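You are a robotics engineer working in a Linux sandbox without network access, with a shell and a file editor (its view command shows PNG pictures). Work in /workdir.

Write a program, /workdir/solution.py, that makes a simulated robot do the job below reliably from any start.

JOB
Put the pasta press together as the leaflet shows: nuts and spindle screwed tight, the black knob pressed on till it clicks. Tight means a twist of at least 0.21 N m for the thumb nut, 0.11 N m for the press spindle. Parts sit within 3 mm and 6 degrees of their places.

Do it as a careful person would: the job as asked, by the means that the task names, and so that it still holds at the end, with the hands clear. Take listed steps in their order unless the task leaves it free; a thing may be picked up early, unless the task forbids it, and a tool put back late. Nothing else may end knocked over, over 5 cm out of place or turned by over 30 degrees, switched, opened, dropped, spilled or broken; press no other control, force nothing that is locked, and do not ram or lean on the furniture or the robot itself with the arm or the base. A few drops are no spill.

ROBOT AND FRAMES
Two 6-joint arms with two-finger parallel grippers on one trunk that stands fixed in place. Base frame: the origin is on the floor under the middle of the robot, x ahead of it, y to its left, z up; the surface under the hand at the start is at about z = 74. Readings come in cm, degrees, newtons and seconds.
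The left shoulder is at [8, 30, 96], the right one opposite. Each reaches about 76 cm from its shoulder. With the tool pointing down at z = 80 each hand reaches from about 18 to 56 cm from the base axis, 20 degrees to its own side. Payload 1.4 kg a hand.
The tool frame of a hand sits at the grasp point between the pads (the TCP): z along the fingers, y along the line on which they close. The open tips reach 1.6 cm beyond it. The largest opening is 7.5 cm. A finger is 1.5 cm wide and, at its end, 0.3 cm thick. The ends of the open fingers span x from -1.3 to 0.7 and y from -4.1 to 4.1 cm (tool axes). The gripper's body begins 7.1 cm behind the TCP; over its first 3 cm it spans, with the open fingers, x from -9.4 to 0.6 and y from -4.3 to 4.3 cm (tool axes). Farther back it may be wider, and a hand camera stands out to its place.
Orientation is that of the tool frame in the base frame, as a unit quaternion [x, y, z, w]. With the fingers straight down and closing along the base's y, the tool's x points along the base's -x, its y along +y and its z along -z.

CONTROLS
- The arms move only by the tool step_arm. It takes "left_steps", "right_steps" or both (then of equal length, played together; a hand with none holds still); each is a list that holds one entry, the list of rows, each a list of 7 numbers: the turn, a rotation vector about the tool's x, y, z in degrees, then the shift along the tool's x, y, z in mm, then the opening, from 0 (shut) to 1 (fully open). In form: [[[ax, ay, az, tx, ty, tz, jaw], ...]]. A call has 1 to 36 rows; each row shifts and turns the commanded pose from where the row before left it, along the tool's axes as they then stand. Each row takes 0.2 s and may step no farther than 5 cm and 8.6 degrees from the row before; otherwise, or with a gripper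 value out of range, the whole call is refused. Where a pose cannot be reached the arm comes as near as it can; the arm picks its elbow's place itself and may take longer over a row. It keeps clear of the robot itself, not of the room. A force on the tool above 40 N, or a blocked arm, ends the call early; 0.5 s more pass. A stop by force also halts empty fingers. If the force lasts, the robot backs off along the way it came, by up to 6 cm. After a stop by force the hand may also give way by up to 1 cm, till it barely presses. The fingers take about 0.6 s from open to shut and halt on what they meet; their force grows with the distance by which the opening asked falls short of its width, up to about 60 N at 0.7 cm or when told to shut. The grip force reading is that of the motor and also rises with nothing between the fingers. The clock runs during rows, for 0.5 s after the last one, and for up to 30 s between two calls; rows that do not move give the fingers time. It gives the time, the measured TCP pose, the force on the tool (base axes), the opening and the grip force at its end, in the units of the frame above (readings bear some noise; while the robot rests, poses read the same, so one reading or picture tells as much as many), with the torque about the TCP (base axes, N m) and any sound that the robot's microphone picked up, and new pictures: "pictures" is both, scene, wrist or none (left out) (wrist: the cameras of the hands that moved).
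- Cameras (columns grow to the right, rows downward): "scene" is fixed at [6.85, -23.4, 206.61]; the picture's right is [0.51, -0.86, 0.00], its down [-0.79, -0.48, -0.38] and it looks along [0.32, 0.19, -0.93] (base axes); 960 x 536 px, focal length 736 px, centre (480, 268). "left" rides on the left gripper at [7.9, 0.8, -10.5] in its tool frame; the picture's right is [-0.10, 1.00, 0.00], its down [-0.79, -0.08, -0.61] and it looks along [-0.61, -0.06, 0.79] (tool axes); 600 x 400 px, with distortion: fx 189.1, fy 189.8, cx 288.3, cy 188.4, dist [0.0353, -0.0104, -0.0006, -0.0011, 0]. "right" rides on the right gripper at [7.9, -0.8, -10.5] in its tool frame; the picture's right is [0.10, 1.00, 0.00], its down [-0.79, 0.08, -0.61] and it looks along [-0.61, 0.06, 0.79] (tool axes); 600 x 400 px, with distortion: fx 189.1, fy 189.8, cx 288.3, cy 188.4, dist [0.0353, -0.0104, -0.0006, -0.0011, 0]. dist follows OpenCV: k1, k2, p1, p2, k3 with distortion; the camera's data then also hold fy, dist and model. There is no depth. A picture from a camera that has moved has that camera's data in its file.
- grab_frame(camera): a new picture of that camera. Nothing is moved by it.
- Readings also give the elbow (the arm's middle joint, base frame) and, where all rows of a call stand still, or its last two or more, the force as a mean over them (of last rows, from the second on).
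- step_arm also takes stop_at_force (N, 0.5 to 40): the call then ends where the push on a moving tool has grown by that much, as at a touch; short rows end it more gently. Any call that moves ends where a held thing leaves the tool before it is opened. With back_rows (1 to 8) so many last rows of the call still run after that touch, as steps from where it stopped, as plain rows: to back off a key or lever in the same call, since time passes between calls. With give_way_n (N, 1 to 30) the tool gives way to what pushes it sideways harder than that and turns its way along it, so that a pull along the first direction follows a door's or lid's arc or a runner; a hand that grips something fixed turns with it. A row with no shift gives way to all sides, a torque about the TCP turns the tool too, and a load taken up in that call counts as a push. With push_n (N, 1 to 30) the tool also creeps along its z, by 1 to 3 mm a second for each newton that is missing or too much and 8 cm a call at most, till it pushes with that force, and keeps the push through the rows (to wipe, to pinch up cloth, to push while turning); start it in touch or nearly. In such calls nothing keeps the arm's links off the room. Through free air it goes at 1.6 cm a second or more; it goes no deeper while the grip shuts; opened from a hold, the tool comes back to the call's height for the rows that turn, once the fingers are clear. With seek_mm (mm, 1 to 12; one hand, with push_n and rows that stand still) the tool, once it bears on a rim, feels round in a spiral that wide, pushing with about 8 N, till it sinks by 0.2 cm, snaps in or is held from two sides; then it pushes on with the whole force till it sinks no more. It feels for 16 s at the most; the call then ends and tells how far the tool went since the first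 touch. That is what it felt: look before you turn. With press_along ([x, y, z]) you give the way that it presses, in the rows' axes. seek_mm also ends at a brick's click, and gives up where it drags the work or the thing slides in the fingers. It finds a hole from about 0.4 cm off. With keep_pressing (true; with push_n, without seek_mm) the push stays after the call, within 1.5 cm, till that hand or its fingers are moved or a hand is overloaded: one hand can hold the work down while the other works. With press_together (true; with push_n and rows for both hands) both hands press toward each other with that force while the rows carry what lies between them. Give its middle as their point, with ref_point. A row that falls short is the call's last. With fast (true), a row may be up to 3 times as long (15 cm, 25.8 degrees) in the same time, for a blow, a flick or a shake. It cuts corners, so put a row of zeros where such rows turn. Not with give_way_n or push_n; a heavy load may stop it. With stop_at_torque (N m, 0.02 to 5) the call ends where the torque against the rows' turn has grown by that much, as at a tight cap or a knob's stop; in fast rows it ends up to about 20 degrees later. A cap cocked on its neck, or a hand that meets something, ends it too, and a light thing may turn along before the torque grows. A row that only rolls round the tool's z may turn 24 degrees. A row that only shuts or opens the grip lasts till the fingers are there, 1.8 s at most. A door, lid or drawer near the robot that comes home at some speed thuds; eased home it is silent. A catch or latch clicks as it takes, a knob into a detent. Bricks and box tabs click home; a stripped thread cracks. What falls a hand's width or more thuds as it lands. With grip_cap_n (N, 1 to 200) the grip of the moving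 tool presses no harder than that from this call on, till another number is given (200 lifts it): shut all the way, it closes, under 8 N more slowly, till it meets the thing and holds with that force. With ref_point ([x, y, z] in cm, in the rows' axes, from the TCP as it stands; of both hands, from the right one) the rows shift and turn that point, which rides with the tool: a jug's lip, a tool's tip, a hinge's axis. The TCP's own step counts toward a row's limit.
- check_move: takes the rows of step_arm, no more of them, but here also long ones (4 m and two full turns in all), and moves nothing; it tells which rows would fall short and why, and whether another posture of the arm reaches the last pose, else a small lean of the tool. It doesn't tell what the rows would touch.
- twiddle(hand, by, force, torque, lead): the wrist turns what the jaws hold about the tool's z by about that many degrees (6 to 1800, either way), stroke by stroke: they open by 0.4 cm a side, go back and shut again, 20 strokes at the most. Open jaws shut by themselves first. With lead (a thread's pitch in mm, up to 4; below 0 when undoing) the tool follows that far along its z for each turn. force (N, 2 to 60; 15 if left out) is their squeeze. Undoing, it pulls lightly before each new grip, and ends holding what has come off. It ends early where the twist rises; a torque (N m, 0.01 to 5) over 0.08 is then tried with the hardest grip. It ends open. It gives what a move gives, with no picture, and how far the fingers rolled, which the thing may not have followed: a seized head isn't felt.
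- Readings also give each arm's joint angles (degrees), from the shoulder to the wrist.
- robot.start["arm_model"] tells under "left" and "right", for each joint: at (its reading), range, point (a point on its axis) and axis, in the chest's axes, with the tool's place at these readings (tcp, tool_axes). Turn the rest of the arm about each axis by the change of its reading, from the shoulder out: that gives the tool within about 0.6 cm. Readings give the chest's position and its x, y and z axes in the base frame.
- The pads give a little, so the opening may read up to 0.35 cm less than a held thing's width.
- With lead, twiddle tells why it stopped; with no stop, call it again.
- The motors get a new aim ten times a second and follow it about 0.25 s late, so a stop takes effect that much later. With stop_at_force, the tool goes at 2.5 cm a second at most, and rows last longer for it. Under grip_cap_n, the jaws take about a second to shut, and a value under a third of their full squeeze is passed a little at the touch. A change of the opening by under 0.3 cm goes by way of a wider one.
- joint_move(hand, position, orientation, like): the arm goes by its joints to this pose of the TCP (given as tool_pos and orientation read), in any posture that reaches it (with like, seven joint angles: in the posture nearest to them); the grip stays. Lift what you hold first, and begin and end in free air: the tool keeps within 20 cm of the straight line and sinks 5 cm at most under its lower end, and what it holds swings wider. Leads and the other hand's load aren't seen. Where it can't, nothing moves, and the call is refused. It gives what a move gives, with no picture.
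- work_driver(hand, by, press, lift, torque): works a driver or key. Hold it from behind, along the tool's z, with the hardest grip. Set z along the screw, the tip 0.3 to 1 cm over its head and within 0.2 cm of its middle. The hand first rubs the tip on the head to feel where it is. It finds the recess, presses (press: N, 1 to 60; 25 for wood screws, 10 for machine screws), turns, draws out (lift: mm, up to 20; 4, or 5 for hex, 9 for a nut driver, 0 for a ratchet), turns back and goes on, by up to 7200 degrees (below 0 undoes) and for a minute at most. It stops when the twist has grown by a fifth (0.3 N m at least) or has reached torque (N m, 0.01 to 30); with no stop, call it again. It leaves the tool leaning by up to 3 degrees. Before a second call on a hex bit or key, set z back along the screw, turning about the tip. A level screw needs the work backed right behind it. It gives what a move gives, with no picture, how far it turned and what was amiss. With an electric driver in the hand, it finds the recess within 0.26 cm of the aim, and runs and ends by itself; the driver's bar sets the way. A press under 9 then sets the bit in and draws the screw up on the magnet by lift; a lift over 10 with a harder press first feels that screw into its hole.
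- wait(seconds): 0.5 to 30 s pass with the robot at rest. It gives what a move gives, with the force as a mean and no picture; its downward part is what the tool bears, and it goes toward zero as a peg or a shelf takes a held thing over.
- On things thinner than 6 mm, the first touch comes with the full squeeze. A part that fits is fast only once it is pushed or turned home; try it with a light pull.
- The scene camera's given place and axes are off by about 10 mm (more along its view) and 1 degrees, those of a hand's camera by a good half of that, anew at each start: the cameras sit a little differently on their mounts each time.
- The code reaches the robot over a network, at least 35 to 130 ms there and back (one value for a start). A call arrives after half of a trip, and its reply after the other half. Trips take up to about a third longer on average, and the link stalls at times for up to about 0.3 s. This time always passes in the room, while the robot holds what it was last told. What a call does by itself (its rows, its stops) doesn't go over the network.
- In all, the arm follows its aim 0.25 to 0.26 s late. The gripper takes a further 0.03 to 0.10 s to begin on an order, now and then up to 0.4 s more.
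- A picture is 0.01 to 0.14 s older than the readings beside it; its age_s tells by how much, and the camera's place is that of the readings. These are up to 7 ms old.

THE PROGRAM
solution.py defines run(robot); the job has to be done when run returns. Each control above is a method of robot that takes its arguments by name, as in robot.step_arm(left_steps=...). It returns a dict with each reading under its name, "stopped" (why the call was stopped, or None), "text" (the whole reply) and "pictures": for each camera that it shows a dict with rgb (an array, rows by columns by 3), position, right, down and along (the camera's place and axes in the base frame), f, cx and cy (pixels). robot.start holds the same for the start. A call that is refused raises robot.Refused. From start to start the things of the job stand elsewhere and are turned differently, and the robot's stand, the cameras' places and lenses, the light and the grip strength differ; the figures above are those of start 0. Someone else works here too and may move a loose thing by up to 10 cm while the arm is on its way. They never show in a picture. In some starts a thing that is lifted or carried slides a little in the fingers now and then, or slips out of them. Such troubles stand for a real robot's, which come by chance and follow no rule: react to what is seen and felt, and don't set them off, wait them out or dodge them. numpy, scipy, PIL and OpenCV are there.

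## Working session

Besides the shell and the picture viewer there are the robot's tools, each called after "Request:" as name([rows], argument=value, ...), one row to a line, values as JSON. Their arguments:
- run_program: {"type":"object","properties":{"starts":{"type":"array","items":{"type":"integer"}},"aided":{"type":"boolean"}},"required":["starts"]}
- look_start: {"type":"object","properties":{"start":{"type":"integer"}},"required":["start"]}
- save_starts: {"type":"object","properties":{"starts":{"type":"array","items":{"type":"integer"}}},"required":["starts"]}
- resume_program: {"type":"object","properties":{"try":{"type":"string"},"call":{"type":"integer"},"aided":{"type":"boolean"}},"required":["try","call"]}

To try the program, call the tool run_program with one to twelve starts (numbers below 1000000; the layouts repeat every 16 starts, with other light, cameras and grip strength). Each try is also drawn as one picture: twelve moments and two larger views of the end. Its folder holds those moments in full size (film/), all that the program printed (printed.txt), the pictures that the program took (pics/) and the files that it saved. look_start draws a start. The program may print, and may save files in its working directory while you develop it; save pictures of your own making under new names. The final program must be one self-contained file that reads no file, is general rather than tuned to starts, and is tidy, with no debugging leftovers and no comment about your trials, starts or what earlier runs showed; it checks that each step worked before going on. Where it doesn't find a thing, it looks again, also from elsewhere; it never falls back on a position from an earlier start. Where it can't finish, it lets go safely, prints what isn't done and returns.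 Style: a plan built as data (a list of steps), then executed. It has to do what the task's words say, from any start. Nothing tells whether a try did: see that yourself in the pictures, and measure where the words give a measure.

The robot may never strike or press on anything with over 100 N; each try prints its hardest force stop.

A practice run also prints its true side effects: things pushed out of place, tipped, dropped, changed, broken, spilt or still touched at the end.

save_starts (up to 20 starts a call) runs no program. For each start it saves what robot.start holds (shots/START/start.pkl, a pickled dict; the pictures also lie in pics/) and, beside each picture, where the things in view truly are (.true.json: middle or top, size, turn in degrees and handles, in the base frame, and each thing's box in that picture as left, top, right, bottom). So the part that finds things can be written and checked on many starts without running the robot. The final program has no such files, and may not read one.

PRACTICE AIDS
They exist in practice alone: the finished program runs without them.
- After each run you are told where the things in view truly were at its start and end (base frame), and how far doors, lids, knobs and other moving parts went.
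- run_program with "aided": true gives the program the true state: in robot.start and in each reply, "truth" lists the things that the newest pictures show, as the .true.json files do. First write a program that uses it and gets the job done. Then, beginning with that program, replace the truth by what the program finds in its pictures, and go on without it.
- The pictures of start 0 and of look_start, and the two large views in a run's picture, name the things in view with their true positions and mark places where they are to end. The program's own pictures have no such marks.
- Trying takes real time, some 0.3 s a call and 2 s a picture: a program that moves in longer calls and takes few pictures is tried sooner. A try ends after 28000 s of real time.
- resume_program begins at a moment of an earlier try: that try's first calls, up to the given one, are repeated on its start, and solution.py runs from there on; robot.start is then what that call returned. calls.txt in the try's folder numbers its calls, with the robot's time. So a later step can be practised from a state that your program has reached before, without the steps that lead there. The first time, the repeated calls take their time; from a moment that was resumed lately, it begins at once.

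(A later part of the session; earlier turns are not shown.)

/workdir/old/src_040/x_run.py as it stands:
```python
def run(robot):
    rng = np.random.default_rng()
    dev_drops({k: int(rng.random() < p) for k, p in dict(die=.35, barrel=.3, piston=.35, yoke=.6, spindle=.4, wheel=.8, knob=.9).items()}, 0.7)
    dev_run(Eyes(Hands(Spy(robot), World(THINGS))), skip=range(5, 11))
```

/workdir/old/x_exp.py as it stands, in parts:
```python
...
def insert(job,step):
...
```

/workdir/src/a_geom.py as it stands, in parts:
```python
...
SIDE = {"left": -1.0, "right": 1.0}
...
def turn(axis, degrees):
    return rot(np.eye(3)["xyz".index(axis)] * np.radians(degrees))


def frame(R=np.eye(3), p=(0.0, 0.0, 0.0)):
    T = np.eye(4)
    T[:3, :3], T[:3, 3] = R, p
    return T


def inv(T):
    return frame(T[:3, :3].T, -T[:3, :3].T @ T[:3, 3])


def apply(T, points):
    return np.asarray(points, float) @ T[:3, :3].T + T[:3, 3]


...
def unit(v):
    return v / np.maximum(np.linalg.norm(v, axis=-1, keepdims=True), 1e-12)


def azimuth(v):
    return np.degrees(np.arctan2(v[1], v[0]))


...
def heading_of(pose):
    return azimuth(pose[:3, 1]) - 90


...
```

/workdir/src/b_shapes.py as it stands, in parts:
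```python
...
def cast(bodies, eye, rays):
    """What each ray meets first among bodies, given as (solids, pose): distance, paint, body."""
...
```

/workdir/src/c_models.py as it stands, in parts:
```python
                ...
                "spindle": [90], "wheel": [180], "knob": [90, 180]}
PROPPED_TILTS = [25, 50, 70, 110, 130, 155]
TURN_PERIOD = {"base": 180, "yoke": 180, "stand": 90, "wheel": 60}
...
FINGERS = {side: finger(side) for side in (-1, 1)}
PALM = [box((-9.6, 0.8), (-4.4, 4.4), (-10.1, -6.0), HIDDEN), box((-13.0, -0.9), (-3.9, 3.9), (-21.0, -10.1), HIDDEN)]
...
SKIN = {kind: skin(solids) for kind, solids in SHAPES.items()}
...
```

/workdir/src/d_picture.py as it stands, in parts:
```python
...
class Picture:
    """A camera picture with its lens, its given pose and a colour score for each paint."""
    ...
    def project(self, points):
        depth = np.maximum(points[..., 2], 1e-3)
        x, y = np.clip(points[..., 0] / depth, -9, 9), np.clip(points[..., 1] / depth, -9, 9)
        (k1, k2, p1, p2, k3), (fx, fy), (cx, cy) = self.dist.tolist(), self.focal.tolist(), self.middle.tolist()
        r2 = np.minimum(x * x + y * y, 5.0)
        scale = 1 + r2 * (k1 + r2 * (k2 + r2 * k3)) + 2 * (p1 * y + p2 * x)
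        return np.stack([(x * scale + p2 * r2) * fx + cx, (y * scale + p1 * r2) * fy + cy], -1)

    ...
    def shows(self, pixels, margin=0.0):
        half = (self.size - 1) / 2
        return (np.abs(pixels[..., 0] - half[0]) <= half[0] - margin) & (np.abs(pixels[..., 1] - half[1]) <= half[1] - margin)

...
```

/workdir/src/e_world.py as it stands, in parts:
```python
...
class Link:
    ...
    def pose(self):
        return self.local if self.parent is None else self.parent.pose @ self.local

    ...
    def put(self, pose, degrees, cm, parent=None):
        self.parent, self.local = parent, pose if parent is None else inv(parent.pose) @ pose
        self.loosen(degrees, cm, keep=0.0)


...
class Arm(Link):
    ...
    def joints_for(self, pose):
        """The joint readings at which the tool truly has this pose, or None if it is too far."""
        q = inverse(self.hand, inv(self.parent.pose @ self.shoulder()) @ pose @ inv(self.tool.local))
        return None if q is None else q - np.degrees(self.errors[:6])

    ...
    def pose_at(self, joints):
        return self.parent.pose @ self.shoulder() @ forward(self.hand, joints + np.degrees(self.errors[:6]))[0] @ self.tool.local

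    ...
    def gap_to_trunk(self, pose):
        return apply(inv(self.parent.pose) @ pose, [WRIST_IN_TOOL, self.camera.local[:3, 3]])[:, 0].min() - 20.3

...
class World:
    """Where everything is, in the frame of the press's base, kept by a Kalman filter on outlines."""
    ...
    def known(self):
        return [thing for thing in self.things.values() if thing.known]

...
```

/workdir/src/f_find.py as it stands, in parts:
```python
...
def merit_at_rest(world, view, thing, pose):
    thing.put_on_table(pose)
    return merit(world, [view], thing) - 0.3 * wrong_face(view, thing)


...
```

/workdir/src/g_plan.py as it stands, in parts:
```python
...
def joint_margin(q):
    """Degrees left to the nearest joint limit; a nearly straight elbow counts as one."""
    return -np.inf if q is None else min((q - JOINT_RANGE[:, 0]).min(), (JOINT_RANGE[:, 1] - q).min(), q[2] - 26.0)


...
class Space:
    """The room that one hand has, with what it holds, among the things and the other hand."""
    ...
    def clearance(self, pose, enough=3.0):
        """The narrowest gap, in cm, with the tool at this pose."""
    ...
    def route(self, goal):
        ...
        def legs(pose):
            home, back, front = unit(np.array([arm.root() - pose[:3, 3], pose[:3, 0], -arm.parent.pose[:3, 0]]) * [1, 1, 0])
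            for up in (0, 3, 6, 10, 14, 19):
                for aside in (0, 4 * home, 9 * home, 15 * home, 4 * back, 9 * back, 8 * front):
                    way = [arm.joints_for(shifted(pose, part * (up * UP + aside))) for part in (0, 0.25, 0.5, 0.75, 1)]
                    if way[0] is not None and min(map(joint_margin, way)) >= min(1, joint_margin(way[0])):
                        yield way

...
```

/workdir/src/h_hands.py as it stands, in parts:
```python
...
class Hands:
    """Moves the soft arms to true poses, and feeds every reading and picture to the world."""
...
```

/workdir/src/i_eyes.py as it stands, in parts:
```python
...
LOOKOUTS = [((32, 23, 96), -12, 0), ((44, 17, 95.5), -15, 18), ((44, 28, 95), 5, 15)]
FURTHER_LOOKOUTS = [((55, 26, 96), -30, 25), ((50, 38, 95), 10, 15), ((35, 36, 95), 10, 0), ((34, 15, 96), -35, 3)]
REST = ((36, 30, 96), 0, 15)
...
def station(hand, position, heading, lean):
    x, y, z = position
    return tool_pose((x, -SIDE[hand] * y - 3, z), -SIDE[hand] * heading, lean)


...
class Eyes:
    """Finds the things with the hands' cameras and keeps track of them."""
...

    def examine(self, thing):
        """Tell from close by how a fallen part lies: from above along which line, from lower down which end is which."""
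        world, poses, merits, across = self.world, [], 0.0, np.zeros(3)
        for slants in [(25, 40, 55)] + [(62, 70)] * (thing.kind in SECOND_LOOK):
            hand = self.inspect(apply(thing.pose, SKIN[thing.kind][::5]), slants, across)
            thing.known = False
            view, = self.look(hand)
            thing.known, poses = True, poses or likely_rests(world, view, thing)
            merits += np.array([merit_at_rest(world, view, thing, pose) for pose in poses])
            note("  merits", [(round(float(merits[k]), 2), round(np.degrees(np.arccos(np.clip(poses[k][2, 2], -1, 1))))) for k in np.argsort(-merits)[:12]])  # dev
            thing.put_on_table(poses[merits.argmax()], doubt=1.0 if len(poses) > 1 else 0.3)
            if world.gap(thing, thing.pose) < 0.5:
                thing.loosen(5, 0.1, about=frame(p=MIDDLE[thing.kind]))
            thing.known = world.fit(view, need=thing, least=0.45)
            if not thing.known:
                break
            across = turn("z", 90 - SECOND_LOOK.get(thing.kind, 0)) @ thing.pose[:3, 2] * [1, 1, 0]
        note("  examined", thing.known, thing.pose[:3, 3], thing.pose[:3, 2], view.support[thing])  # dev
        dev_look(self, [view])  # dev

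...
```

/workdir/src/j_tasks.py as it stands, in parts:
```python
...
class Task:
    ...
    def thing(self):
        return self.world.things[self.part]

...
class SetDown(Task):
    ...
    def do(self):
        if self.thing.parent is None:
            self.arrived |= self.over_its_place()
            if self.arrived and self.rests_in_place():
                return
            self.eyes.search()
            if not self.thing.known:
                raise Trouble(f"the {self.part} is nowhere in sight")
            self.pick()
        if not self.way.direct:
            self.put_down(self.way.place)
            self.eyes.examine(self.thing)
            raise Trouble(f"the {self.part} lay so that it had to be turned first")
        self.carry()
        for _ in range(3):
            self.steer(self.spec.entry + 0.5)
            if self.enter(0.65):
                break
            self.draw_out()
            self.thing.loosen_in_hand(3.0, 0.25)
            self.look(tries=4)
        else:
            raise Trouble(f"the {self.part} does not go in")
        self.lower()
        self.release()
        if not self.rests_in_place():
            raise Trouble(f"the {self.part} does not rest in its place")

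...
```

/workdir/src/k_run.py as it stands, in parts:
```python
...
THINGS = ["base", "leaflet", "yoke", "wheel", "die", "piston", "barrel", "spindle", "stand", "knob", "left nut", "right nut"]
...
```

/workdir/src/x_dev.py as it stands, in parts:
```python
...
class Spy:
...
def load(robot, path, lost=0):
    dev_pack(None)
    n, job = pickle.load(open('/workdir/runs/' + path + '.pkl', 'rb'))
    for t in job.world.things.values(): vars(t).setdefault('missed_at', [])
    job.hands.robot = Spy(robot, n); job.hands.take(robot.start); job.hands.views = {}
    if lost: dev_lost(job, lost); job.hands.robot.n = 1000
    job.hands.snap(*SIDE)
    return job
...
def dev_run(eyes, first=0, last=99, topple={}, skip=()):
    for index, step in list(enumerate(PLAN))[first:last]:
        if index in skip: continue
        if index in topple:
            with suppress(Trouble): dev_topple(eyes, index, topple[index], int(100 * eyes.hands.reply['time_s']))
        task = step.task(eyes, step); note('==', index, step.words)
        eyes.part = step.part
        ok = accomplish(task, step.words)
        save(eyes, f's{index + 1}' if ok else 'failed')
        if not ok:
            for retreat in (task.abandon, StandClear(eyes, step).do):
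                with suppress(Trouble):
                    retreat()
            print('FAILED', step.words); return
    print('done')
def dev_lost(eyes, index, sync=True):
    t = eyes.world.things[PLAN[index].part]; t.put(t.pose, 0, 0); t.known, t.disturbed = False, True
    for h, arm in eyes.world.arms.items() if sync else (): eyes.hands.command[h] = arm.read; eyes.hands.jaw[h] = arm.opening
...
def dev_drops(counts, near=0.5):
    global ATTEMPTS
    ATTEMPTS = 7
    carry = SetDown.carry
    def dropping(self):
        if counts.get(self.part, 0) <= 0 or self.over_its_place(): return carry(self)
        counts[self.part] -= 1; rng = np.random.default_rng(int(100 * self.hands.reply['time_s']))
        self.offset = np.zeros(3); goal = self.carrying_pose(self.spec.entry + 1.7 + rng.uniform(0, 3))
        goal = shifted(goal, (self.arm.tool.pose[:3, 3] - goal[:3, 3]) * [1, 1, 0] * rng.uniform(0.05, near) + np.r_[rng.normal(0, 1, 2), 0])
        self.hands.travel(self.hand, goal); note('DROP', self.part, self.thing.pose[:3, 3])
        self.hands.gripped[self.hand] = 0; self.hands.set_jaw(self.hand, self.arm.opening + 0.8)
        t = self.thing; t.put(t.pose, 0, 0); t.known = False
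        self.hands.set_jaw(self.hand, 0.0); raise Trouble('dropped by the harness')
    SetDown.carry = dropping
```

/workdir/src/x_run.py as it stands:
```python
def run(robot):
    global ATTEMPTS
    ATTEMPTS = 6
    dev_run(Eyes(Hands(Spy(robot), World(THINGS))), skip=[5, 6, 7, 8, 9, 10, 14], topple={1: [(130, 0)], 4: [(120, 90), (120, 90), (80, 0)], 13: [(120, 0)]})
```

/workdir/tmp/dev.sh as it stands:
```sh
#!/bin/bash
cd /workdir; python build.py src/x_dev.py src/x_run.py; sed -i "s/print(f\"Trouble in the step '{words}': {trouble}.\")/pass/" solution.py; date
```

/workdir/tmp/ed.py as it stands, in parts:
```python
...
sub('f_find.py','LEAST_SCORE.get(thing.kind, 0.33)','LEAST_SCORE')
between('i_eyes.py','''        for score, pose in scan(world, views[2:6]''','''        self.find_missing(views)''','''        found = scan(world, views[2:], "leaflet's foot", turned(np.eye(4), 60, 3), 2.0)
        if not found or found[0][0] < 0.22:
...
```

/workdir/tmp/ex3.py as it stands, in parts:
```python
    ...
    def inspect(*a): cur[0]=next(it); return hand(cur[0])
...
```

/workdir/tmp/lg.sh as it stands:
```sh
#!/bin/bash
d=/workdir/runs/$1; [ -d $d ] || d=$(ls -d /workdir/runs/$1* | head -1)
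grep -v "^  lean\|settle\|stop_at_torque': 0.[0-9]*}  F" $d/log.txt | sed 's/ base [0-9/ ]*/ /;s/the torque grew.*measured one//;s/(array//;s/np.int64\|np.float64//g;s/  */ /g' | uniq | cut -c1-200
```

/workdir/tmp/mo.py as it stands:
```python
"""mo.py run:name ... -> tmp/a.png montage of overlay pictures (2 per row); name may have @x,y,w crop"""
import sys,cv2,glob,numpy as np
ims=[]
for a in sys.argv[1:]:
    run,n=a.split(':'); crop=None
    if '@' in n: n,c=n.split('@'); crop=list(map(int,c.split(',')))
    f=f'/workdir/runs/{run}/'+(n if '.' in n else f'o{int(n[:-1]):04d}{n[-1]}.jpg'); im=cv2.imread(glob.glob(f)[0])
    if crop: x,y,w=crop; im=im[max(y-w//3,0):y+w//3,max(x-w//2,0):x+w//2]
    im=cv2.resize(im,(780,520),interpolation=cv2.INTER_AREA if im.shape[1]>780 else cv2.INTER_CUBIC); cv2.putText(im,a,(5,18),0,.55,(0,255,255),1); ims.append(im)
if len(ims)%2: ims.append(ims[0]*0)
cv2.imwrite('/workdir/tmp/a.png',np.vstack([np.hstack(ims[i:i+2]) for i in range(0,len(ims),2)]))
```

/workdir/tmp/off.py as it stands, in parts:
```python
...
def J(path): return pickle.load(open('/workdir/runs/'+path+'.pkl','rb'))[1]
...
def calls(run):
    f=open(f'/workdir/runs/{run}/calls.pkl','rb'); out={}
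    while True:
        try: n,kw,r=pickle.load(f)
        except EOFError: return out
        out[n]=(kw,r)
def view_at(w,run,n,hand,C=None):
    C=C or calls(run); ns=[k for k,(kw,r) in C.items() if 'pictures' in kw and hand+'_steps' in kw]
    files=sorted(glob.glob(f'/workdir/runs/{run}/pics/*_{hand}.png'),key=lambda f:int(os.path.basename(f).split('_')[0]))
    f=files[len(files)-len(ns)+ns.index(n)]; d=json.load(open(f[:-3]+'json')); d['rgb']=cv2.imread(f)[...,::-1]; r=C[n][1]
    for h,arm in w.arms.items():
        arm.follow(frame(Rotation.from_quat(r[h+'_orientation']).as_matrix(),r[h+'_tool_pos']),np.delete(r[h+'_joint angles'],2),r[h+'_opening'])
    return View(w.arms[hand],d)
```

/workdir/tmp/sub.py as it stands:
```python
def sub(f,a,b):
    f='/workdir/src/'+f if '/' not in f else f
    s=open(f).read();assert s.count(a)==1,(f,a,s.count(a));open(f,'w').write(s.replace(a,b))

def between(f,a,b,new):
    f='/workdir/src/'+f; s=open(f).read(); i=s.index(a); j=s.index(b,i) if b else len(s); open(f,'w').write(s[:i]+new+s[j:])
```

```bash
cd /workdir && cat > tmp/cov.py <<'EOF'
exec(open('/workdir/tmp/off.py').read())
st=pickle.load(open('/workdir/shots/0/start.pkl','rb'))
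e=J('041_start7/s13'); w=e.world
pics={h:Picture(st['pictures'][h]) for h in SIDE}
xs,ys=np.arange(76,18,-3),np.arange(54,-58,-3)
ring=np.array([turn('z',a)[:,0] for a in range(0,360,30)])
def cover(looks,r):
    out=np.zeros((len(xs),len(ys)),int)
    P=np.array([(x-50,y+5,1.0) for x in xs for y in ys])[:,None]+r*ring
    for h in SIDE:
        arm=w.arms[h]
        for L in looks:
            T=w.trunk.pose@station(h,*L); cam=T@arm.camera.local
            if h=='left': print(L,round(joint_margin(arm.joints_for(T)),1),round(Space(w,arm,0,other_poses=[]).clearance(T),1))
            bodies=[(t.solids,t.pose) for t in w.known() if t.kind!='wheel']+[(PALM,T)]+[(FINGERS[s],T) for s in (-1,1)]
            Q=P.reshape(-1,3); seen=apply(inv(cam),Q); d=np.linalg.norm(seen,axis=1)
            inpic=(pics[h].shows(pics[h].project(seen),9)&(seen[:,2]>5)&(d<45)).reshape(P.shape[:2]).all(1)
            free=(cast(bodies,cam[:3,3],unit(Q-cam[:3,3]))[0]>d-.5).reshape(P.shape[:2]).mean(1)>.8
            out+=(inpic&free).reshape(out.shape)
    return out
def show(c):
    for x,row in zip(xs,c): print('%2d'%x,''.join('.' if k==0 else str(min(k,9)) for k in row))
if __name__=='__main__':
    show(cover(LOOKOUTS,4.7)); show(cover(LOOKOUTS+FURTHER_LOOKOUTS,4.7))
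EOF
export OMP_NUM_THREADS=1; python tmp/cov.py; python tmp/mo.py 041_start7:463r 041_start7:480r 041_start7:483r 041_start7:film/*11*.png
```

```text
((32, 23, 96), -12, 0) 12.1 3.0
((44, 17, 95.5), -15, 18) 26.1 3.0
((44, 28, 95), 5, 15) 25.4 3.0
76 ......................................
73 ......................................
70 ......................................
67 ......................................
64 .......................112222211......
61 ......1122.....11....1122222222211....
58 ....11222222222211....2222222222211...
55 ...11222222222222......2222222...111..
52 ..111122222222222......222333....1111.
49 .11111122332222222.....222232..2..1111
46 .11112222222222322...12232222....21111
43 11112222222222123222232.1111111.111...
40 ...111111111111123222211111111111111..
37 ...111111111111122112211111111111111..
34 ..11111111111111111111111111111111....
31 .....11111111111111211111111111.......
28 ........11111111111211111111..........
25 ............1111111211111.............
22 ...............1111211................
19 ...................1..................
((32, 23, 96), -12, 0) 12.1 3.0
((44, 17, 95.5), -15, 18) 26.1 3.0
((44, 28, 95), 5, 15) 25.4 3.0
((55, 26, 96), -30, 25) 22.3 3.0
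((50, 38, 95), 10, 15) 18.1 3.0
((35, 36, 95), 10, 0) 13.7 3.0
((34, 15, 96), -35, 3) 11.8 3.0
76 ..........................11111111....
73 ....1111................111111111.....
70 ....11111..............111112222111...
67 ...111222.............111122222111111.
64 .11111122............11224444322111111
61 1111112234.....22....22344443333221111
58 111122333344444321...13444433333322111
55 111223333334554331....1554454411123211
52 112322334554455431.....444665....33331
49 123322243554433433.....334454..3..2222
46 122222344444443444...13354444....32222
43 22223333444444334322343233333221222111
40 11122222233333333444432333332222222211
37 11122222223333333433433333322222222211
34 11222222222333332333323333222222221111
31 11111222222223322334332221111221111111
28 111111..11111122233433221111..........
25 ............1112233433211.............
22 ...............1233432................
19 .................1232.................
```

View /workdir/tmp/a.png

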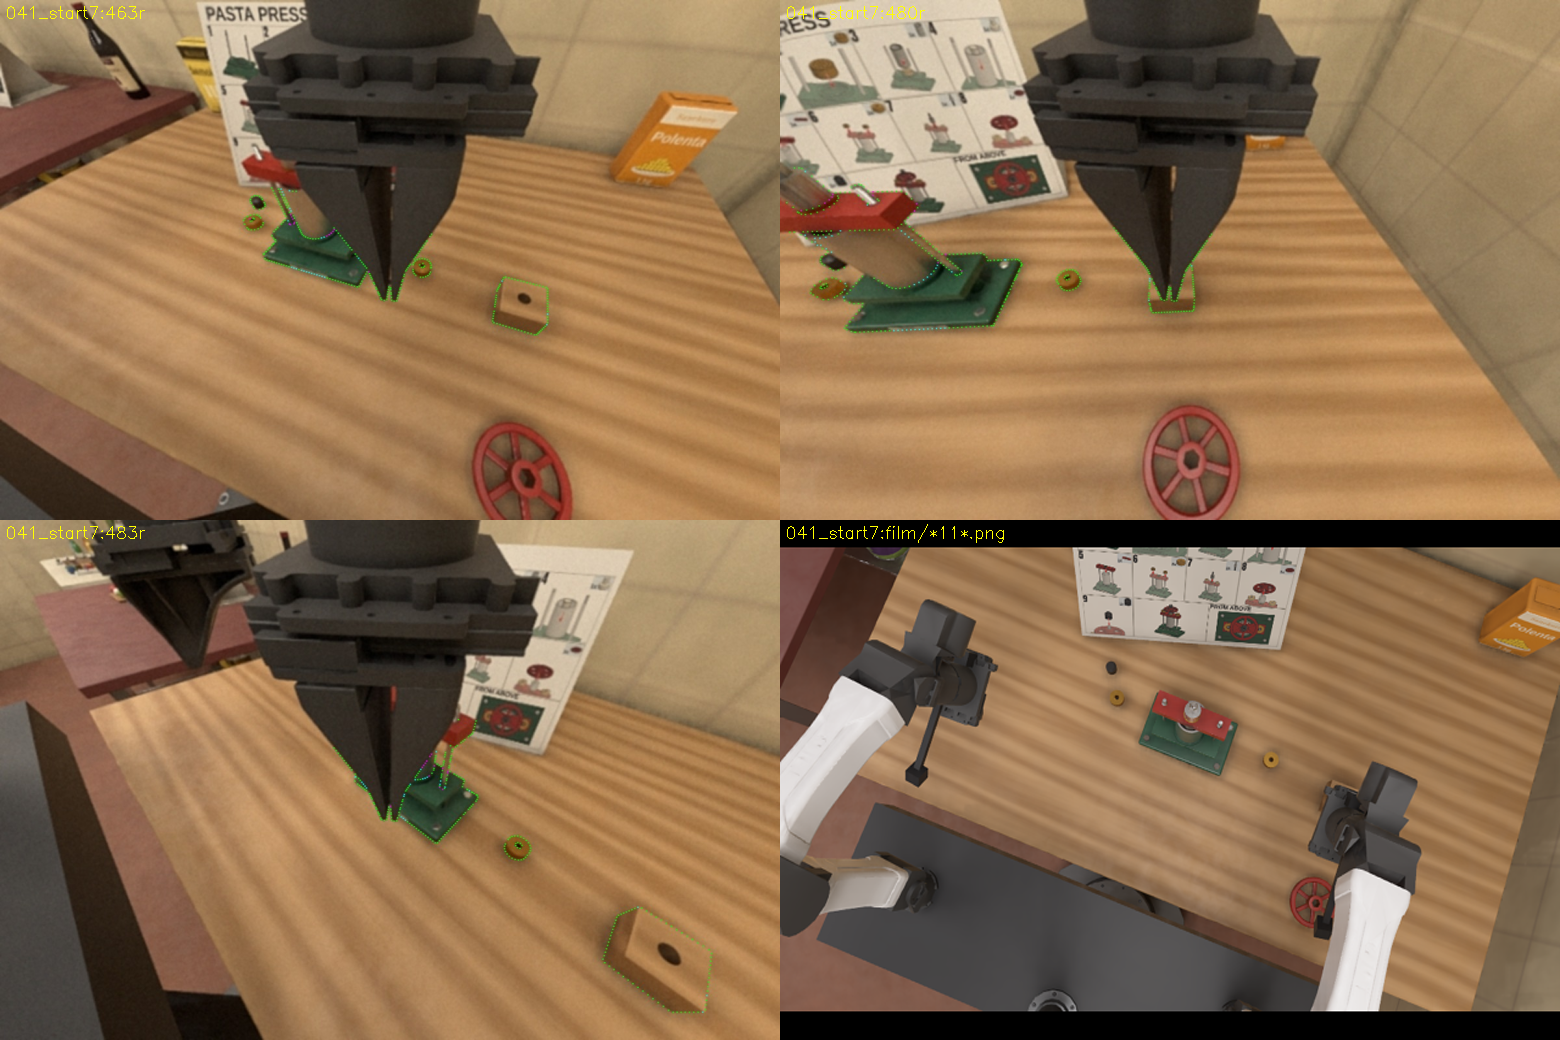

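```bash
cd /workdir && cat > tmp/cov2.py <<'EOF'
__name__='x'; exec(open('/workdir/tmp/cov.py').read())
for L in [((30,36,95),-75,0),((29,36,95),60,0),((28,30,95),75,0)]:
    c=cover([L],4.7); c[:10]=0; xs0=xs; 
    for x,row in list(zip(xs,c))[10:]: print('%2d'%x,''.join('.' if k==0 else str(min(k,9)) for k in row))
EOF
export OMP_NUM_THREADS=1; python tmp/cov2.py
cat > tmp/t21.py <<'EOF'
exec(open('/workdir/tmp/off.py').read())
for run,s,n,kind,p,ax,slants in (('041_start0','s1',67,'die',(-17.09,-28.75,2.3),(-22.4,-52.7,0),(62,70)),):
    e=J(run+'/'+s); w=e.world; C=calls(run); v=view_at(w,run,n,'right',C); t=w.things[kind]
    t.put(frame(turn('z',azimuth(ax))@turn('y',90),p),0,0); e.hands.views={'right':v,'left':v}
    def travel(hand,goal):
        arm=w.arms[hand]; sp=Space(w,arm,0.2)
        print(hand,'from',arm.tool.pose[:3,3],heading_of(arm.tool.pose),arm.joints,sp.clearance(arm.tool.pose),'to',goal[:3,3],heading_of(goal),arm.joints_for(goal),sp.clearance(goal))
        for q in np.linspace(arm.joints,arm.joints_for(goal),9): P=arm.pose_at(q); print(P[:3,3],round(sp.clearance(P),1),round(arm.gap_to_trunk(P),1))
    e.hands.travel=travel; e.park=lambda h:None
    e.inspect(apply(t.pose,SKIN[kind][::5]),slants,turn('z',90)@t.pose[:3,2])
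EOF
python tmp/t21.py; tmp/lg.sh 041_start5 | sed -n '/topple at 80/,/SAVED s5/p' | cut -c1-160 | head -30;  tmp/lg.sh 041_start5 | sed -n '/topple at 130/,/SAVED s2/p' | cut -c1-160 | head -12
```

```text
((30, 36, 95), -75, 0) 16.0 3.0
46 ....11111111..............111....1....
43 ....111111111............111111111....
40 ....111111111............11111111.....
37 .....111111................111111.....
34 .....111111................111111.....
31 .....1111111..............1111111.....
28 .....111111................111111.....
25 .....11111111.............1111111.....
22 ......11111111...........11111111.....
19 ......11111111...........11111111.....
((29, 36, 95), 60, 0) 15.8 3.0
46 ....111111111............1111.........
43 ....111111111.............11111.1.....
40 .....1111111..............111111111...
37 ....1111111................11111111..1
34 ...11111111.................1111111111
31 1111111111...................111111111
28 1111111111...................111111111
25 111111111.....................11111111
22 11111111.......................1111111
19 1111111.........................111111
((28, 30, 95), 75, 0) 15.4 3.0
46 .....11111111............1111.........
43 ....111111111............111111.1.....
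40 .....11111111.............111111......
37 ......111111..............1111111.....
34 .....1111111..............1111111.....
31 .....1111111...............111111.....
28 .....111111................111111111..
25 ..111111111.................11111111..
22 ..111111111.................11111111..
19 ..11111111..................11111111..
right from [-21.97 -32.47   5.  ] -71.09923323401983 [-34.5  26.  124.3  40.4  79.8  38. ] 2.622832483884835 to [-14.55 -33.57   8.34] 46.44612019748948 [-34.4   12.81 132.29  24.26  45.   -74.79] 3.0
[-22.01 -32.45   5.  ] 2.7 4.2
[-21.79 -32.26   5.43] 1.8 1.8
[-21.46 -32.26   5.74] -0.1 -0.1
[-20.92 -32.41   5.95] -1.3 -1.3
[-20.15 -32.67   6.15] -1.7 -1.7
[-19.1  -32.97   6.39] -1.1 -1.1
[-17.78 -33.26   6.78] 0.4 0.4
[-16.24 -33.48   7.41] 1.9 2.7
[-14.55 -33.57   8.34] 3.0 5.7
 topple at 80 0 4 -78.37 [-15.64 -21.12 0. ]
== 4 slide the yoke over the posts
 #212 look yoke [-15.74 -20.14 5.67] [ 12. -55.1] -77 0/0 0/0 true [-19. -15.6 0. ] 180 -176.0
 #215 look yoke [-15.74 -20.14 5.67] [ 12. -55.1] -77 0/0 0/0 true [-19. -15.6 0. ] 180 -176.0
 #218 look yoke [-15.74 -20.14 5.67] [ 12. -55.1] -77 0/0 0/0 true [-19. -15.6 0. ] 180 -176.0
 find yoke True [-19.07 -15.61 2.15] [-0. -0. -1.] (0.53, [], ((138), (138)))
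 #221 look yoke [-19.05 -15.64 2.15] [-0. -0.] 94 0/0 true [-19. -15.6 0. ] 180 -176.0
 merits [(1.0, 180), (0.99, 180), (0.99, 180), (0.42, 0), (0.42, 90), (0.42, 90), (0.42, 0), (0.42, 0), (0.42, 8), (0.41, 8), (0.41, 8), (0.41, 8)]
 examined True [-19.02 -15.57 2.15] [ 0. -0. -1.] ((225), (226))
 #221 look yoke [-19.02 -15.57 2.15] [ 0. -0.] 94 225/226 true [-19. -15.6 0. ] 180 -176.0
 grip 12.81 right -35 4.08 87.99 False [ 0.57 0. -0.82] [-0.82 -0. -0.57]
 #224 look yoke [-19.03 -15.6 2.15] [ 0. -0.] 94 239/241 true [-19. -15.6 0. ] 180 -176.0
 #226 look yoke [-19.02 -15.62 2.15] [ 0. -0.] 94 247/247 true [-19. -15.6 0. ] 180 -176.0
 #228 look yoke [-19.03 -15.63 2.15] [ 0. -0.] 94 267/270 true [-19. -15.6 0. ] 180 -176.0
 #230 look yoke [-19.04 -15.63 2.15] [ 0. -0.] 94 273/276 true [-19. -15.6 0. ] 180 -176.0
 pick error [-0.2 0.16 0.03 0.45 -0.32 0. ]
 #234 look yoke [-19.2 -15.69 5.03] [-0.8 -0.1] 94 188/191 true [-19.2 -15.7 2.8] 179 -176.0
 #236 look yoke [-15.68 -22.38 10.93] [ 2.2 57.3] 178 177/187 true [-15.5 -21.3 3.9] 90 -163.0
 #238 look yoke [-16.12 -22.41 8.26] [ 2.2 57.2] 178 192/202 true [-15.9 -21.2 1.3] 90 88.0
TROUBLE the right hand has no clear way
 grip 4.66 right 55 87.81 90.0 True [ 0.57 -0. -0.82] [-0.82 0. -0.57]
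 #246 look yoke [-15.87 -22.38 6.86] [ 1.7 57.3] 178 38/38 true [-15.7 -21.2 0. ] 90 88.0
 #248 look yoke [-15.9 -22.37 6.87] [ 1.5 57.3] 179 33/34 true [-15.7 -21.2 0. ] 90 88.0
 #250 look yoke [-15.85 -22.34 6.88] [ 1.9 57.3] 178 77/77 true [-15.7 -21.2 0. ] 90 88.0
 #252 look yoke [-15.82 -22.3 6.87] [ 2. 57.3] 178 79/79 true [-15.7 -21.2 0. ] 90 88.0
 pick error [ 0.02 -0.06 -0. -0.84 -0.25 0.85]
 #256 look yoke [-15.78 -22.41 9.96] [ 1.8 57.3] 178 83/95 true [-15.7 -21.2 3.1] 90 26.0
 #261 look yoke [-0.19 0.22 19.09] [ 0.2 -0.1] 180 71/72 102/127 true [-0.2 0.2 19. ] 1 90.0
 #263 look yoke [ 0.08 -0.1 18.37] [-0.4 -0.7] -180 91/96 99/128 true [ 0.1 -0.2 18.3] 1 90.0
 #265 look yoke [-0.01 0.03 18.32] [ 0.3 -0.3] -180 93/98 105/134 true [ 0. 0. 18.3] 0 90.0
 topple at 130 0 10 108.76 [-15.13 28.97 0. ]
 #26 {} heard: thud F [-0.6, 0.2, -1.1] M [-0.01, 0.0, -0.02] op 6.63
== 1 lay the die in the base
 #31 look die [-14.76 28.16 13.22] [-14.7 40.3] 0/0 0/0 true [-16.9 31.3 0. ] 180 -47.0
 #34 look die [-14.76 28.16 13.22] [-14.7 40.3] 0/0 0/0 true [-16.9 31.3 0. ] 180 -47.0
 #37 look die [-14.76 28.16 13.22] [-14.7 40.3] 0/0 0/0 true [-16.9 31.3 0. ] 180 -47.0
 find die True [-16.97 31.32 0. ] [0. 0. 1.] (0.64, [], ((41), (41)))
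 #40 look die [-16.97 31.32 0. ] [0. 0.] 0/0 true [-16.9 31.3 0. ] 180 -47.0
 merits [(0.93, 180), (0.62, 0), (0.33, 90), (0.3, 90), (0.29, 90), (0.28, 90), (0.27, 90), (0.27, 90), (0.27, 90), (0.26, 90), (0.26, 90), (0.26, 90)]
TROUBLE the left hand has no clear way
 grip 11.26 right -130 65.0 -112.3 False [-0.77 -0. -0.64] [ 0.64 0. -0.77]
 #45 look die [-17.1 31.4 1.97] [0. 0.] 64/97 true [-16.9 31.3 0. ] 180 -47.0
```

```bash
cd /workdir && python - <<'EOF'
import sys; sys.path.insert(0,'tmp')
from sub import sub, between
sub('g_plan.py','4 * back, 9 * back, 8 * front):','4 * back, 9 * back, 8 * front, -8 * front):')
sub('c_models.py','PROPPED_TILTS = [25, 50, 70, 110, 130, 155]','PROPPED_TILTS = [11, 25, 50, 70, 110, 130, 155, 169]')
sub('i_eyes.py','''FURTHER_LOOKOUTS = [((55, 26, 96), -30, 25), ((50, 38, 95), 10, 15), ((35, 36, 95), 10, 0), ((34, 15, 96), -35, 3)]''',
'''FURTHER_LOOKOUTS = [((55, 26, 96), -30, 25), ((50, 38, 95), 10, 15), ((31, 36, 95), 55, 0), ((35, 36, 95), 10, 0),
                    ((31, 33, 95), -75, 0), ((34, 15, 96), -35, 3)]''')
sub('i_eyes.py','''    def examine(self, thing):
''','''    def examine(self, thing, expected_axis=(0, 0, 0)):
''')
sub('i_eyes.py','merit_at_rest(world, view, thing, pose) for pose in poses','merit_at_rest(world, view, thing, pose) + 0.12 * pose[:3, 2] @ expected_axis for pose in poses')
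sub('j_tasks.py','self.eyes.examine(self.thing)','self.eyes.examine(self.thing, self.thing.pose[:3, 2])')
EOF
tmp/dev.sh; export OMP_NUM_THREADS=1; (python tmp/cov.py | tail -22 > tmp/r1.txt;  python tmp/ex3.py 041_start0:423:wheel 041_start1:438:wheel 041_start0:449:wheel >> tmp/r1.txt 2>&1 &  timeout 400 python tmp/ex3.py 036_start13:215,218:nut 036_start13:280,282:nut 036_start1:172,174:nut 036_start4:all:nut > tmp/r2.txt 2>&1; wait); cat tmp/r1.txt tmp/r2.txt | cut -c1-200
```

```text
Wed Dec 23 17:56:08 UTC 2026
((31, 33, 95), -75, 0) 16.0 3.0
((34, 15, 96), -35, 3) 11.8 3.0
76 ..........................11111111....
73 ....1111................111111111.....
70 ....11111..............111112222111...
67 ...111222.............111122222111111.
64 .11111122............11224444322111111
61 1111112234.....22....22344443333221111
58 111122333344444321...13444433444422111
55 111224444334554331....1554466611223211
52 112323556775455431.....445887....33331
49 123334465776543433.....346676..3..2222
46 122234566666653444...13376666....32222
43 22223555666665334322343245555442422111
40 11123444455543333444432334554444333222
37 11123344445433333433433333444444333322
34 22333344444433332333323333334444332222
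31 22222344443323322334332221222443222222
28 22222222322221222334332211221122111111
25 11111122111122222334332121111112111111
22 1111111211111111233432..11111111111111
19 11111111111111...1232...1111111..11111
041_start0 [423] wheel true 11 got True 11 miss [-0.1 -0.   0.1] 47s [(0.68, 11), (0.68, 11), (0.68, 11), (0.66, 11)] 
041_start1 [438] wheel true 26 got True 26 miss [-0.  -0.   0.1] 43s [(0.92, 25), (0.92, 25), (0.92, 25), (0.92, 25)] 
041_start0 [449] wheel true 180 got True 180 miss [0. 0. 0.] 8s [(0.79, 180), (0.78, 180), (0.78, 180), (0.78, 180)] 
036_start13 [215, 218] nut true 0 got True 0 miss [-0.1  0.2  0. ] 17s [(1.88, 0), (1.61, 180), (0.95, 90), (0.93, 90)] 
036_start13 [280, 282] nut true 30 got True 30 miss [ 0.1 -0.1  0.1] 23s [(1.64, 25), (1.62, 155), (1.61, 155), (1.6, 25)] 
036_start1 [172, 174] nut true 0 got True 1 miss [-0.  0. -0.] 42s [(1.78, 0), (1.14, 180), (0.88, 130), (0.86, 90)] 
036_start4 [206, 208] nut true 0 got True 0 miss [0.  0.1 0. ] 13s [(1.88, 0), (1.65, 180), (0.95, 90), (0.87, 90)] 
036_start4 [290, 292] nut true 90 got True 89 miss [ 0.  -0.1 -0. ] 37s [(1.67, 90), (1.62, 90), (1.57, 90), (1.35, 90)] 
036_start4 [316, 318] nut true 0 got True 0 miss [-0.  -0.1  0. ] 16s [(1.86, 0), (1.48, 180), (0.96, 90), (0.92, 90)] 
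036_start4 [581, 583] nut true 180 got True 179 miss [ 0.1  0.2 -0. ] 50s [(1.67, 180), (1.37, 0), (1.08, 130), (1.05, 130)] 
036_start4 [610, 612] nut true 180 got True 178 miss [-0.1  0.1 -0. ] 42s [(1.9, 180), (1.42, 0), (1.3, 130), (1.16, 130)] 
```

```bash
cd /workdir && python - <<'EOF'
import sys; sys.path.insert(0,'tmp')
from sub import sub, between
sub('x_dev.py',"            print('FAILED', step.words); return\n","""            print('FAILED', step.words)
            if index not in (1, 3, 5, 7): return
            task.thing.mounted = True
""")
sub('x_dev.py','ATTEMPTS = 7','ATTEMPTS = 6')
open('src/x_run.py','w').write('''def run(robot):
    rng = np.random.default_rng(int(1000 * sum(robot.start['left_tool_pos'])))
    odds = {'die': .7, 'barrel': .3, 'piston': .3, 'yoke': .9, 'left nut': .4, 'right nut': .4, 'spindle': .8, 'wheel': .9, 'knob': .8}
    dev_drops({k: int(rng.uniform() < p) for k, p in odds.items()})
    dev_run(Eyes(Hands(Spy(robot), World(THINGS))), skip=[6, 8, 9, 10])
''')
EOF
tmp/dev.sh
```

```text
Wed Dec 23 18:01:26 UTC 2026
```

Request:
run_program(starts=[8,9,10,11,12,13,14,15,2,3], aided=true)

```text
start 8: the program ran to its end; ended at 1555 s after 485 calls; force stops 0; side effects: none; picture: runs/042_start8/film.png
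truly, at the start (base frame, cm): pasta die middle [36.5, 6.2, 75.0], turned -103.0 degrees; press barrel middle [44.4, 29.9, 78.2], turned -91.0 degrees; press piston middle [40.9, 17.4, 76.1], turned -67.0 degrees; press yoke middle [37.4, -26.3, 75.1], turned -87.0 degrees; hand wheel middle [57.6, -27.4, 75.1], turned -99.0 degrees; thumb nut middle [59.7, 6.4, 74.8], turned -122.0 degrees; thumb nut middle [48.8, -23.5, 74.8], turned -108.0 degrees; spindle knob middle [57.7, 15.3, 75.0], turned -74.0 degrees; leaflet middle [76.7, -13.7, 87.3], turned -85.0 degrees
truly, at the end (base frame, cm): press barrel middle [50.1, -5.1, 83.9], turned -91.0 degrees; press piston middle [50.4, -6.1, 88.7], turned 12.0 degrees; press yoke middle [50.0, -4.9, 91.5], turned -90.0 degrees; hand wheel middle [57.6, -27.4, 75.1], turned -99.0 degrees; thumb nut middle [59.7, 6.4, 74.8], turned -122.0 degrees; thumb nut middle [48.8, -23.5, 74.8], turned -108.0 degrees; press spindle middle [48.5, -38.0, 80.3], turned -90.0 degrees; spindle knob middle [57.7, 15.3, 75.0], turned -74.0 degrees
FAILED put the piston in the barrel
FAILED slide the yoke over the posts

start 9: the program ran to its end; ended at 496 s after 148 calls; force stops 0; side effects: none; picture: runs/042_start9/film.png
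truly, at the start (base frame, cm): pasta die middle [48.5, 10.4, 75.0], turned -78.0 degrees; press barrel middle [59.4, 22.3, 78.2], turned -88.0 degrees; press piston middle [47.1, 19.9, 76.1], turned -60.0 degrees; press yoke middle [43.6, -23.9, 75.1], turned -101.0 degrees; hand wheel middle [55.7, -27.5, 75.1], turned -85.0 degrees; thumb nut middle [59.2, 5.1, 74.8], turned -99.0 degrees; thumb nut middle [51.3, -17.9, 74.8], turned -98.0 degrees; press spindle middle [48.5, -38.0, 80.3], turned -90.0 degrees; spindle knob middle [54.7, 15.9, 75.0], turned -107.0 degrees; leaflet middle [72.9, -9.1, 87.3], turned -88.0 degrees
truly, at the end (base frame, cm): pasta die middle [49.9, -5.0, 80.0], turned -53.0 degrees; press barrel middle [53.9, 5.3, 79.0], turned -73.0 degrees; press piston middle [47.1, 19.9, 76.1], turned -60.0 degrees; press yoke middle [43.6, -23.9, 75.1], turned -101.0 degrees; hand wheel middle [55.7, -27.5, 75.1], turned -85.0 degrees; thumb nut middle [59.2, 5.1, 74.8], turned -99.0 degrees; thumb nut middle [51.3, -17.9, 74.8], turned -98.0 degrees; press spindle middle [48.5, -38.0, 80.3], turned -90.0 degrees; spindle knob middle [54.7, 15.9, 75.0], turned -107.0 degrees; leaflet middle [72.9, -9.1, 87.3], turned -88.0 degrees
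FAILED stand the barrel over the die

start 10: the program ran to its end; ended at 1979 s after 683 calls; force stops 0; side effects: pp piston was dropped, not set down; pp yoke was dropped, not set down; pp spindle was dropped, not set down; picture: runs/042_start10/film.png
truly, at the start (base frame, cm): pasta die middle [40.7, 9.2, 75.0], turned -124.0 degrees; press barrel middle [56.2, 23.9, 78.2], turned -76.0 degrees; press piston middle [49.6, 10.5, 76.1], turned -93.0 degrees; press yoke middle [44.3, -25.9, 75.1], turned -122.0 degrees; hand wheel middle [57.0, -26.9, 75.1], turned -92.0 degrees; thumb nut middle [56.0, 9.5, 74.8], turned -75.0 degrees; thumb nut middle [62.9, -12.7, 74.8], turned -76.0 degrees; press spindle middle [48.5, -38.0, 80.3], turned -90.0 degrees; spindle knob middle [57.5, 17.8, 75.0], turned -86.0 degrees
truly, at the end (base frame, cm): pasta die middle [50.0, -4.8, 80.3], turned -94.0 degrees; press barrel middle [50.0, -4.8, 83.9], turned -73.0 degrees; press piston middle [33.8, 28.0, 76.1], turned -66.0 degrees; press yoke middle [50.0, -5.1, 89.3], turned 90.0 degrees; hand wheel middle [57.0, -26.9, 75.1], turned -92.0 degrees; thumb nut middle [50.0, 0.2, 91.5], turned -74.0 degrees; thumb nut middle [50.0, -10.2, 91.5], turned -67.0 degrees; press spindle middle [44.5, -22.3, 75.4], turned -75.0 degrees; spindle knob middle [57.5, 17.8, 75.0], turned -86.0 degrees
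FAILED lay the die in the base
FAILED put the piston in the barrel
FAILED set the spindle in the yoke

start 11: the program ran to its end; ended at 1806 s after 667 calls; force stops 0; side effects: none; picture: runs/042_start11/film.png
truly, at the start (base frame, cm): pasta die middle [38.8, -0.3, 75.0], turned -107.0 degrees; press barrel middle [65.3, 12.9, 78.2], turned -109.0 degrees; press piston middle [46.3, 19.4, 76.1], turned -114.0 degrees; press yoke middle [35.2, -24.8, 75.1], turned -90.0 degrees; hand wheel middle [58.5, -31.8, 75.1], turned -92.0 degrees; thumb nut middle [58.0, 7.9, 74.8], turned -125.0 degrees; thumb nut middle [52.4, -23.8, 74.8], turned -83.0 degrees; spindle knob middle [58.2, 18.4, 75.0], turned -128.0 degrees
truly, at the end (base frame, cm): press barrel middle [50.1, -5.0, 83.9], turned -94.0 degrees; press yoke middle [50.0, -5.0, 89.3], turned -90.0 degrees; hand wheel middle [50.0, -5.0, 94.2], turned -62.0 degrees; thumb nut middle [55.2, 18.6, 74.8], turned 83.0 degrees; thumb nut middle [50.0, -10.2, 91.5], turned -64.0 degrees; press spindle middle [50.0, -5.0, 90.9], turned -61.0 degrees; spindle knob middle [50.0, -5.0, 96.5], turned -154.0 degrees
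FAILED set the left nut on its post
done

start 12: the program ran to its end; ended at 1994 s after 748 calls; force stops 0; side effects: pp spindle was dropped, not set down; pp wheel was dropped, not set down; pp yoke was dropped, not set down; picture: runs/042_start12/film.png
truly, at the start (base frame, cm): pasta die middle [48.4, 9.1, 75.0], turned -66.0 degrees; press barrel middle [64.7, 15.6, 78.2], turned -129.0 degrees; press piston middle [42.7, 18.5, 76.1], turned -99.0 degrees; press yoke middle [43.6, -23.4, 75.1], turned -73.0 degrees; hand wheel middle [57.8, -28.4, 75.1], turned -98.0 degrees; thumb nut middle [56.1, 9.1, 74.8], turned -87.0 degrees; thumb nut middle [55.4, -18.7, 74.8], turned -74.0 degrees; press spindle middle [48.5, -38.0, 80.3], turned -90.0 degrees; spindle knob middle [57.5, 14.9, 75.0], turned -64.0 degrees
truly, at the end (base frame, cm): press barrel middle [50.1, -5.0, 83.9], turned -109.0 degrees; press piston middle [50.1, -5.0, 83.1], turned -81.0 degrees; press yoke middle [50.0, -5.0, 89.3], turned 89.0 degrees; hand wheel middle [50.0, -5.0, 94.2], turned 6.0 degrees; thumb nut middle [50.0, 0.2, 91.5], turned -101.0 degrees; thumb nut middle [50.0, -10.2, 91.5], turned -65.0 degrees; press spindle middle [50.0, -5.0, 90.9], turned -54.0 degrees; spindle knob middle [49.4, -2.2, 95.0], turned -97.0 degrees
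FAILED press the knob on

start 13: the program ran to its end; ended at 1502 s after 490 calls; force stops 0; side effects: pp spindle is still touched; picture: runs/042_start13/film.png
truly, at the start (base frame, cm): pasta die middle [47.1, 15.0, 75.0], turned -90.0 degrees; press barrel middle [48.6, 33.0, 78.2], turned -77.0 degrees; press piston middle [38.8, 11.6, 76.1], turned -80.0 degrees; press yoke middle [33.5, -15.4, 75.1], turned -106.0 degrees; hand wheel middle [44.7, -18.9, 75.1], turned -101.0 degrees; thumb nut middle [58.8, 11.0, 74.8], turned -66.0 degrees; thumb nut middle [53.7, -14.7, 74.8], turned -92.0 degrees; press spindle middle [48.5, -33.0, 80.3], turned -90.0 degrees; spindle knob middle [65.7, 20.5, 75.0], turned -100.0 degrees
truly, at the end (base frame, cm): press barrel middle [50.0, -0.1, 83.9], turned -83.0 degrees; press piston middle [50.1, 0.0, 83.1], turned -50.0 degrees; press yoke middle [50.0, 0.0, 89.3], turned -89.0 degrees; hand wheel middle [44.7, -18.9, 75.1], turned -101.0 degrees; thumb nut middle [50.0, 5.2, 91.5], turned -25.0 degrees; thumb nut middle [50.0, -5.2, 91.5], turned -80.0 degrees; press spindle middle [35.3, -33.3, 91.5], turned -61.0 degrees; spindle knob middle [65.7, 20.5, 75.0], turned -100.0 degrees
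FAILED set the spindle in the yoke

start 14: the program ran to its end; ended at 1727 s after 672 calls; force stops 0; side effects: pp spindle was dropped, not set down; pp wheel was dropped, not set down; pp yoke was dropped, not set down; picture: runs/042_start14/film.png
truly, at the start (base frame, cm): pasta die middle [34.8, -0.8, 75.0], turned -70.0 degrees; press barrel middle [58.6, 27.7, 78.2], turned -62.0 degrees; press piston middle [42.0, 19.1, 76.1], turned -56.0 degrees; press yoke middle [39.9, -27.5, 75.1], turned -127.0 degrees; hand wheel middle [63.6, -17.0, 75.1], turned -57.0 degrees; thumb nut middle [44.6, 12.1, 74.8], turned -86.0 degrees; thumb nut middle [51.6, -23.6, 74.8], turned -108.0 degrees; spindle knob middle [53.3, 12.4, 75.0], turned -109.0 degrees
truly, at the end (base frame, cm): press barrel middle [50.1, -5.0, 83.9], turned -57.0 degrees; press yoke middle [50.0, -4.9, 89.3], turned 90.0 degrees; hand wheel middle [50.1, -5.0, 94.2], turned -27.0 degrees; thumb nut middle [50.0, 0.2, 91.5], turned -101.0 degrees; thumb nut middle [50.0, -10.2, 91.5], turned -89.0 degrees; press spindle middle [50.0, -4.9, 90.9], turned -26.0 degrees; spindle knob middle [37.0, 25.3, 75.2], turned -123.0 degrees
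FAILED press the knob on

start 15: the program ran to its end; ended at 584 s after 218 calls; force stops 0; side effects: none; picture: runs/042_start15/film.png
truly, at the start (base frame, cm): pasta die middle [39.0, 11.7, 75.0], turned -116.0 degrees; press barrel middle [45.5, 29.5, 78.2], turned -79.0 degrees; press piston middle [47.2, 10.7, 76.1], turned -84.0 degrees; press yoke middle [41.6, -17.3, 75.1], turned -78.0 degrees; hand wheel middle [54.5, -28.5, 75.1], turned -92.0 degrees; thumb nut middle [54.6, 11.4, 74.8], turned -98.0 degrees; thumb nut middle [54.2, -19.7, 74.8], turned -70.0 degrees; spindle knob middle [52.4, 16.8, 75.0], turned -70.0 degrees; leaflet middle [78.6, -14.9, 87.3], turned -70.0 degrees
truly, at the end (base frame, cm): pasta die middle [49.9, -5.2, 80.2], turned 115.0 degrees; press barrel middle [50.0, -5.1, 84.5], turned -75.0 degrees; press piston middle [47.2, 10.7, 76.1], turned -84.0 degrees; press yoke middle [41.6, -17.3, 75.1], turned -78.0 degrees; hand wheel middle [54.5, -28.5, 75.1], turned -92.0 degrees; thumb nut middle [54.6, 11.4, 74.8], turned -98.0 degrees; thumb nut middle [54.2, -19.7, 74.8], turned -70.0 degrees; press spindle middle [48.5, -38.0, 80.3], turned -90.0 degrees; spindle knob middle [52.4, 16.8, 75.0], turned -70.0 degrees
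FAILED stand the barrel over the die

start 2: the program ran to its end; ended at 2190 s after 789 calls; force stops 0; side effects: pp yoke was dropped, not set down; pp wheel was dropped, not set down; pp spindle was dropped, not set down; pp piston was dropped, not set down; pp nut0 was dropped, not set down; picture: runs/042_start2/film.png
truly, at the start (base frame, cm): pasta die middle [33.2, 1.4, 75.0], turned -78.0 degrees; press barrel middle [39.7, 27.3, 78.2], turned -90.0 degrees; press piston middle [47.0, 21.2, 76.1], turned -108.0 degrees; press yoke middle [40.5, -18.4, 75.1], turned -72.0 degrees; hand wheel middle [63.5, -19.1, 75.1], turned -102.0 degrees; thumb nut middle [61.3, 6.2, 74.8], turned -121.0 degrees; thumb nut middle [50.5, -23.2, 74.8], turned -83.0 degrees; spindle knob middle [43.3, 10.2, 75.0], turned -113.0 degrees
truly, at the end (base frame, cm): pasta die middle [49.9, -5.0, 80.0], turned -4.0 degrees; press barrel middle [50.0, -5.0, 83.9], turned -34.0 degrees; press piston middle [51.6, 60.4, 75.9], turned 23.0 degrees; press yoke middle [50.0, -5.0, 89.3], turned -90.0 degrees; hand wheel middle [50.0, -4.9, 94.2], turned 175.0 degrees; thumb nut middle [50.0, 0.2, 91.5], turned -67.0 degrees; thumb nut middle [50.0, -10.2, 91.5], turned -70.0 degrees; press spindle middle [50.0, -5.0, 90.9], turned -125.0 degrees; spindle knob middle [50.0, -5.0, 96.5], turned 52.0 degrees
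FAILED put the piston in the barrel
done

start 3: the program ran to its end; ended at 1262 s after 431 calls; force stops 0; side effects: none; picture: runs/042_start3/film.png
truly, at the start (base frame, cm): pasta die middle [44.1, 11.9, 75.0], turned -81.0 degrees; press barrel middle [62.6, 23.3, 78.2], turned -127.0 degrees; press piston middle [35.8, 13.3, 76.1], turned -86.0 degrees; press yoke middle [41.7, -23.8, 75.1], turned -119.0 degrees; hand wheel middle [53.6, -27.6, 75.1], turned -81.0 degrees; thumb nut middle [58.2, 10.8, 74.8], turned -76.0 degrees; thumb nut middle [50.3, -18.9, 74.8], turned -97.0 degrees; press spindle middle [48.5, -38.0, 80.3], turned -90.0 degrees; spindle knob middle [45.4, 19.6, 75.0], turned -88.0 degrees; leaflet middle [75.6, -14.9, 87.3], turned -100.0 degrees
truly, at the end (base frame, cm): press barrel middle [50.0, -5.0, 83.9], turned -123.0 degrees; press yoke middle [50.0, -5.0, 89.3], turned -90.0 degrees; hand wheel middle [53.6, -27.6, 75.1], turned -81.0 degrees; thumb nut middle [50.0, 0.2, 91.5], turned -91.0 degrees; thumb nut middle [50.0, -10.2, 91.5], turned -88.0 degrees; press spindle middle [65.3, -10.5, 75.4], turned 106.0 degrees; spindle knob middle [45.4, 19.6, 75.0], turned -88.0 degrees
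FAILED set the spindle in the yoke
```

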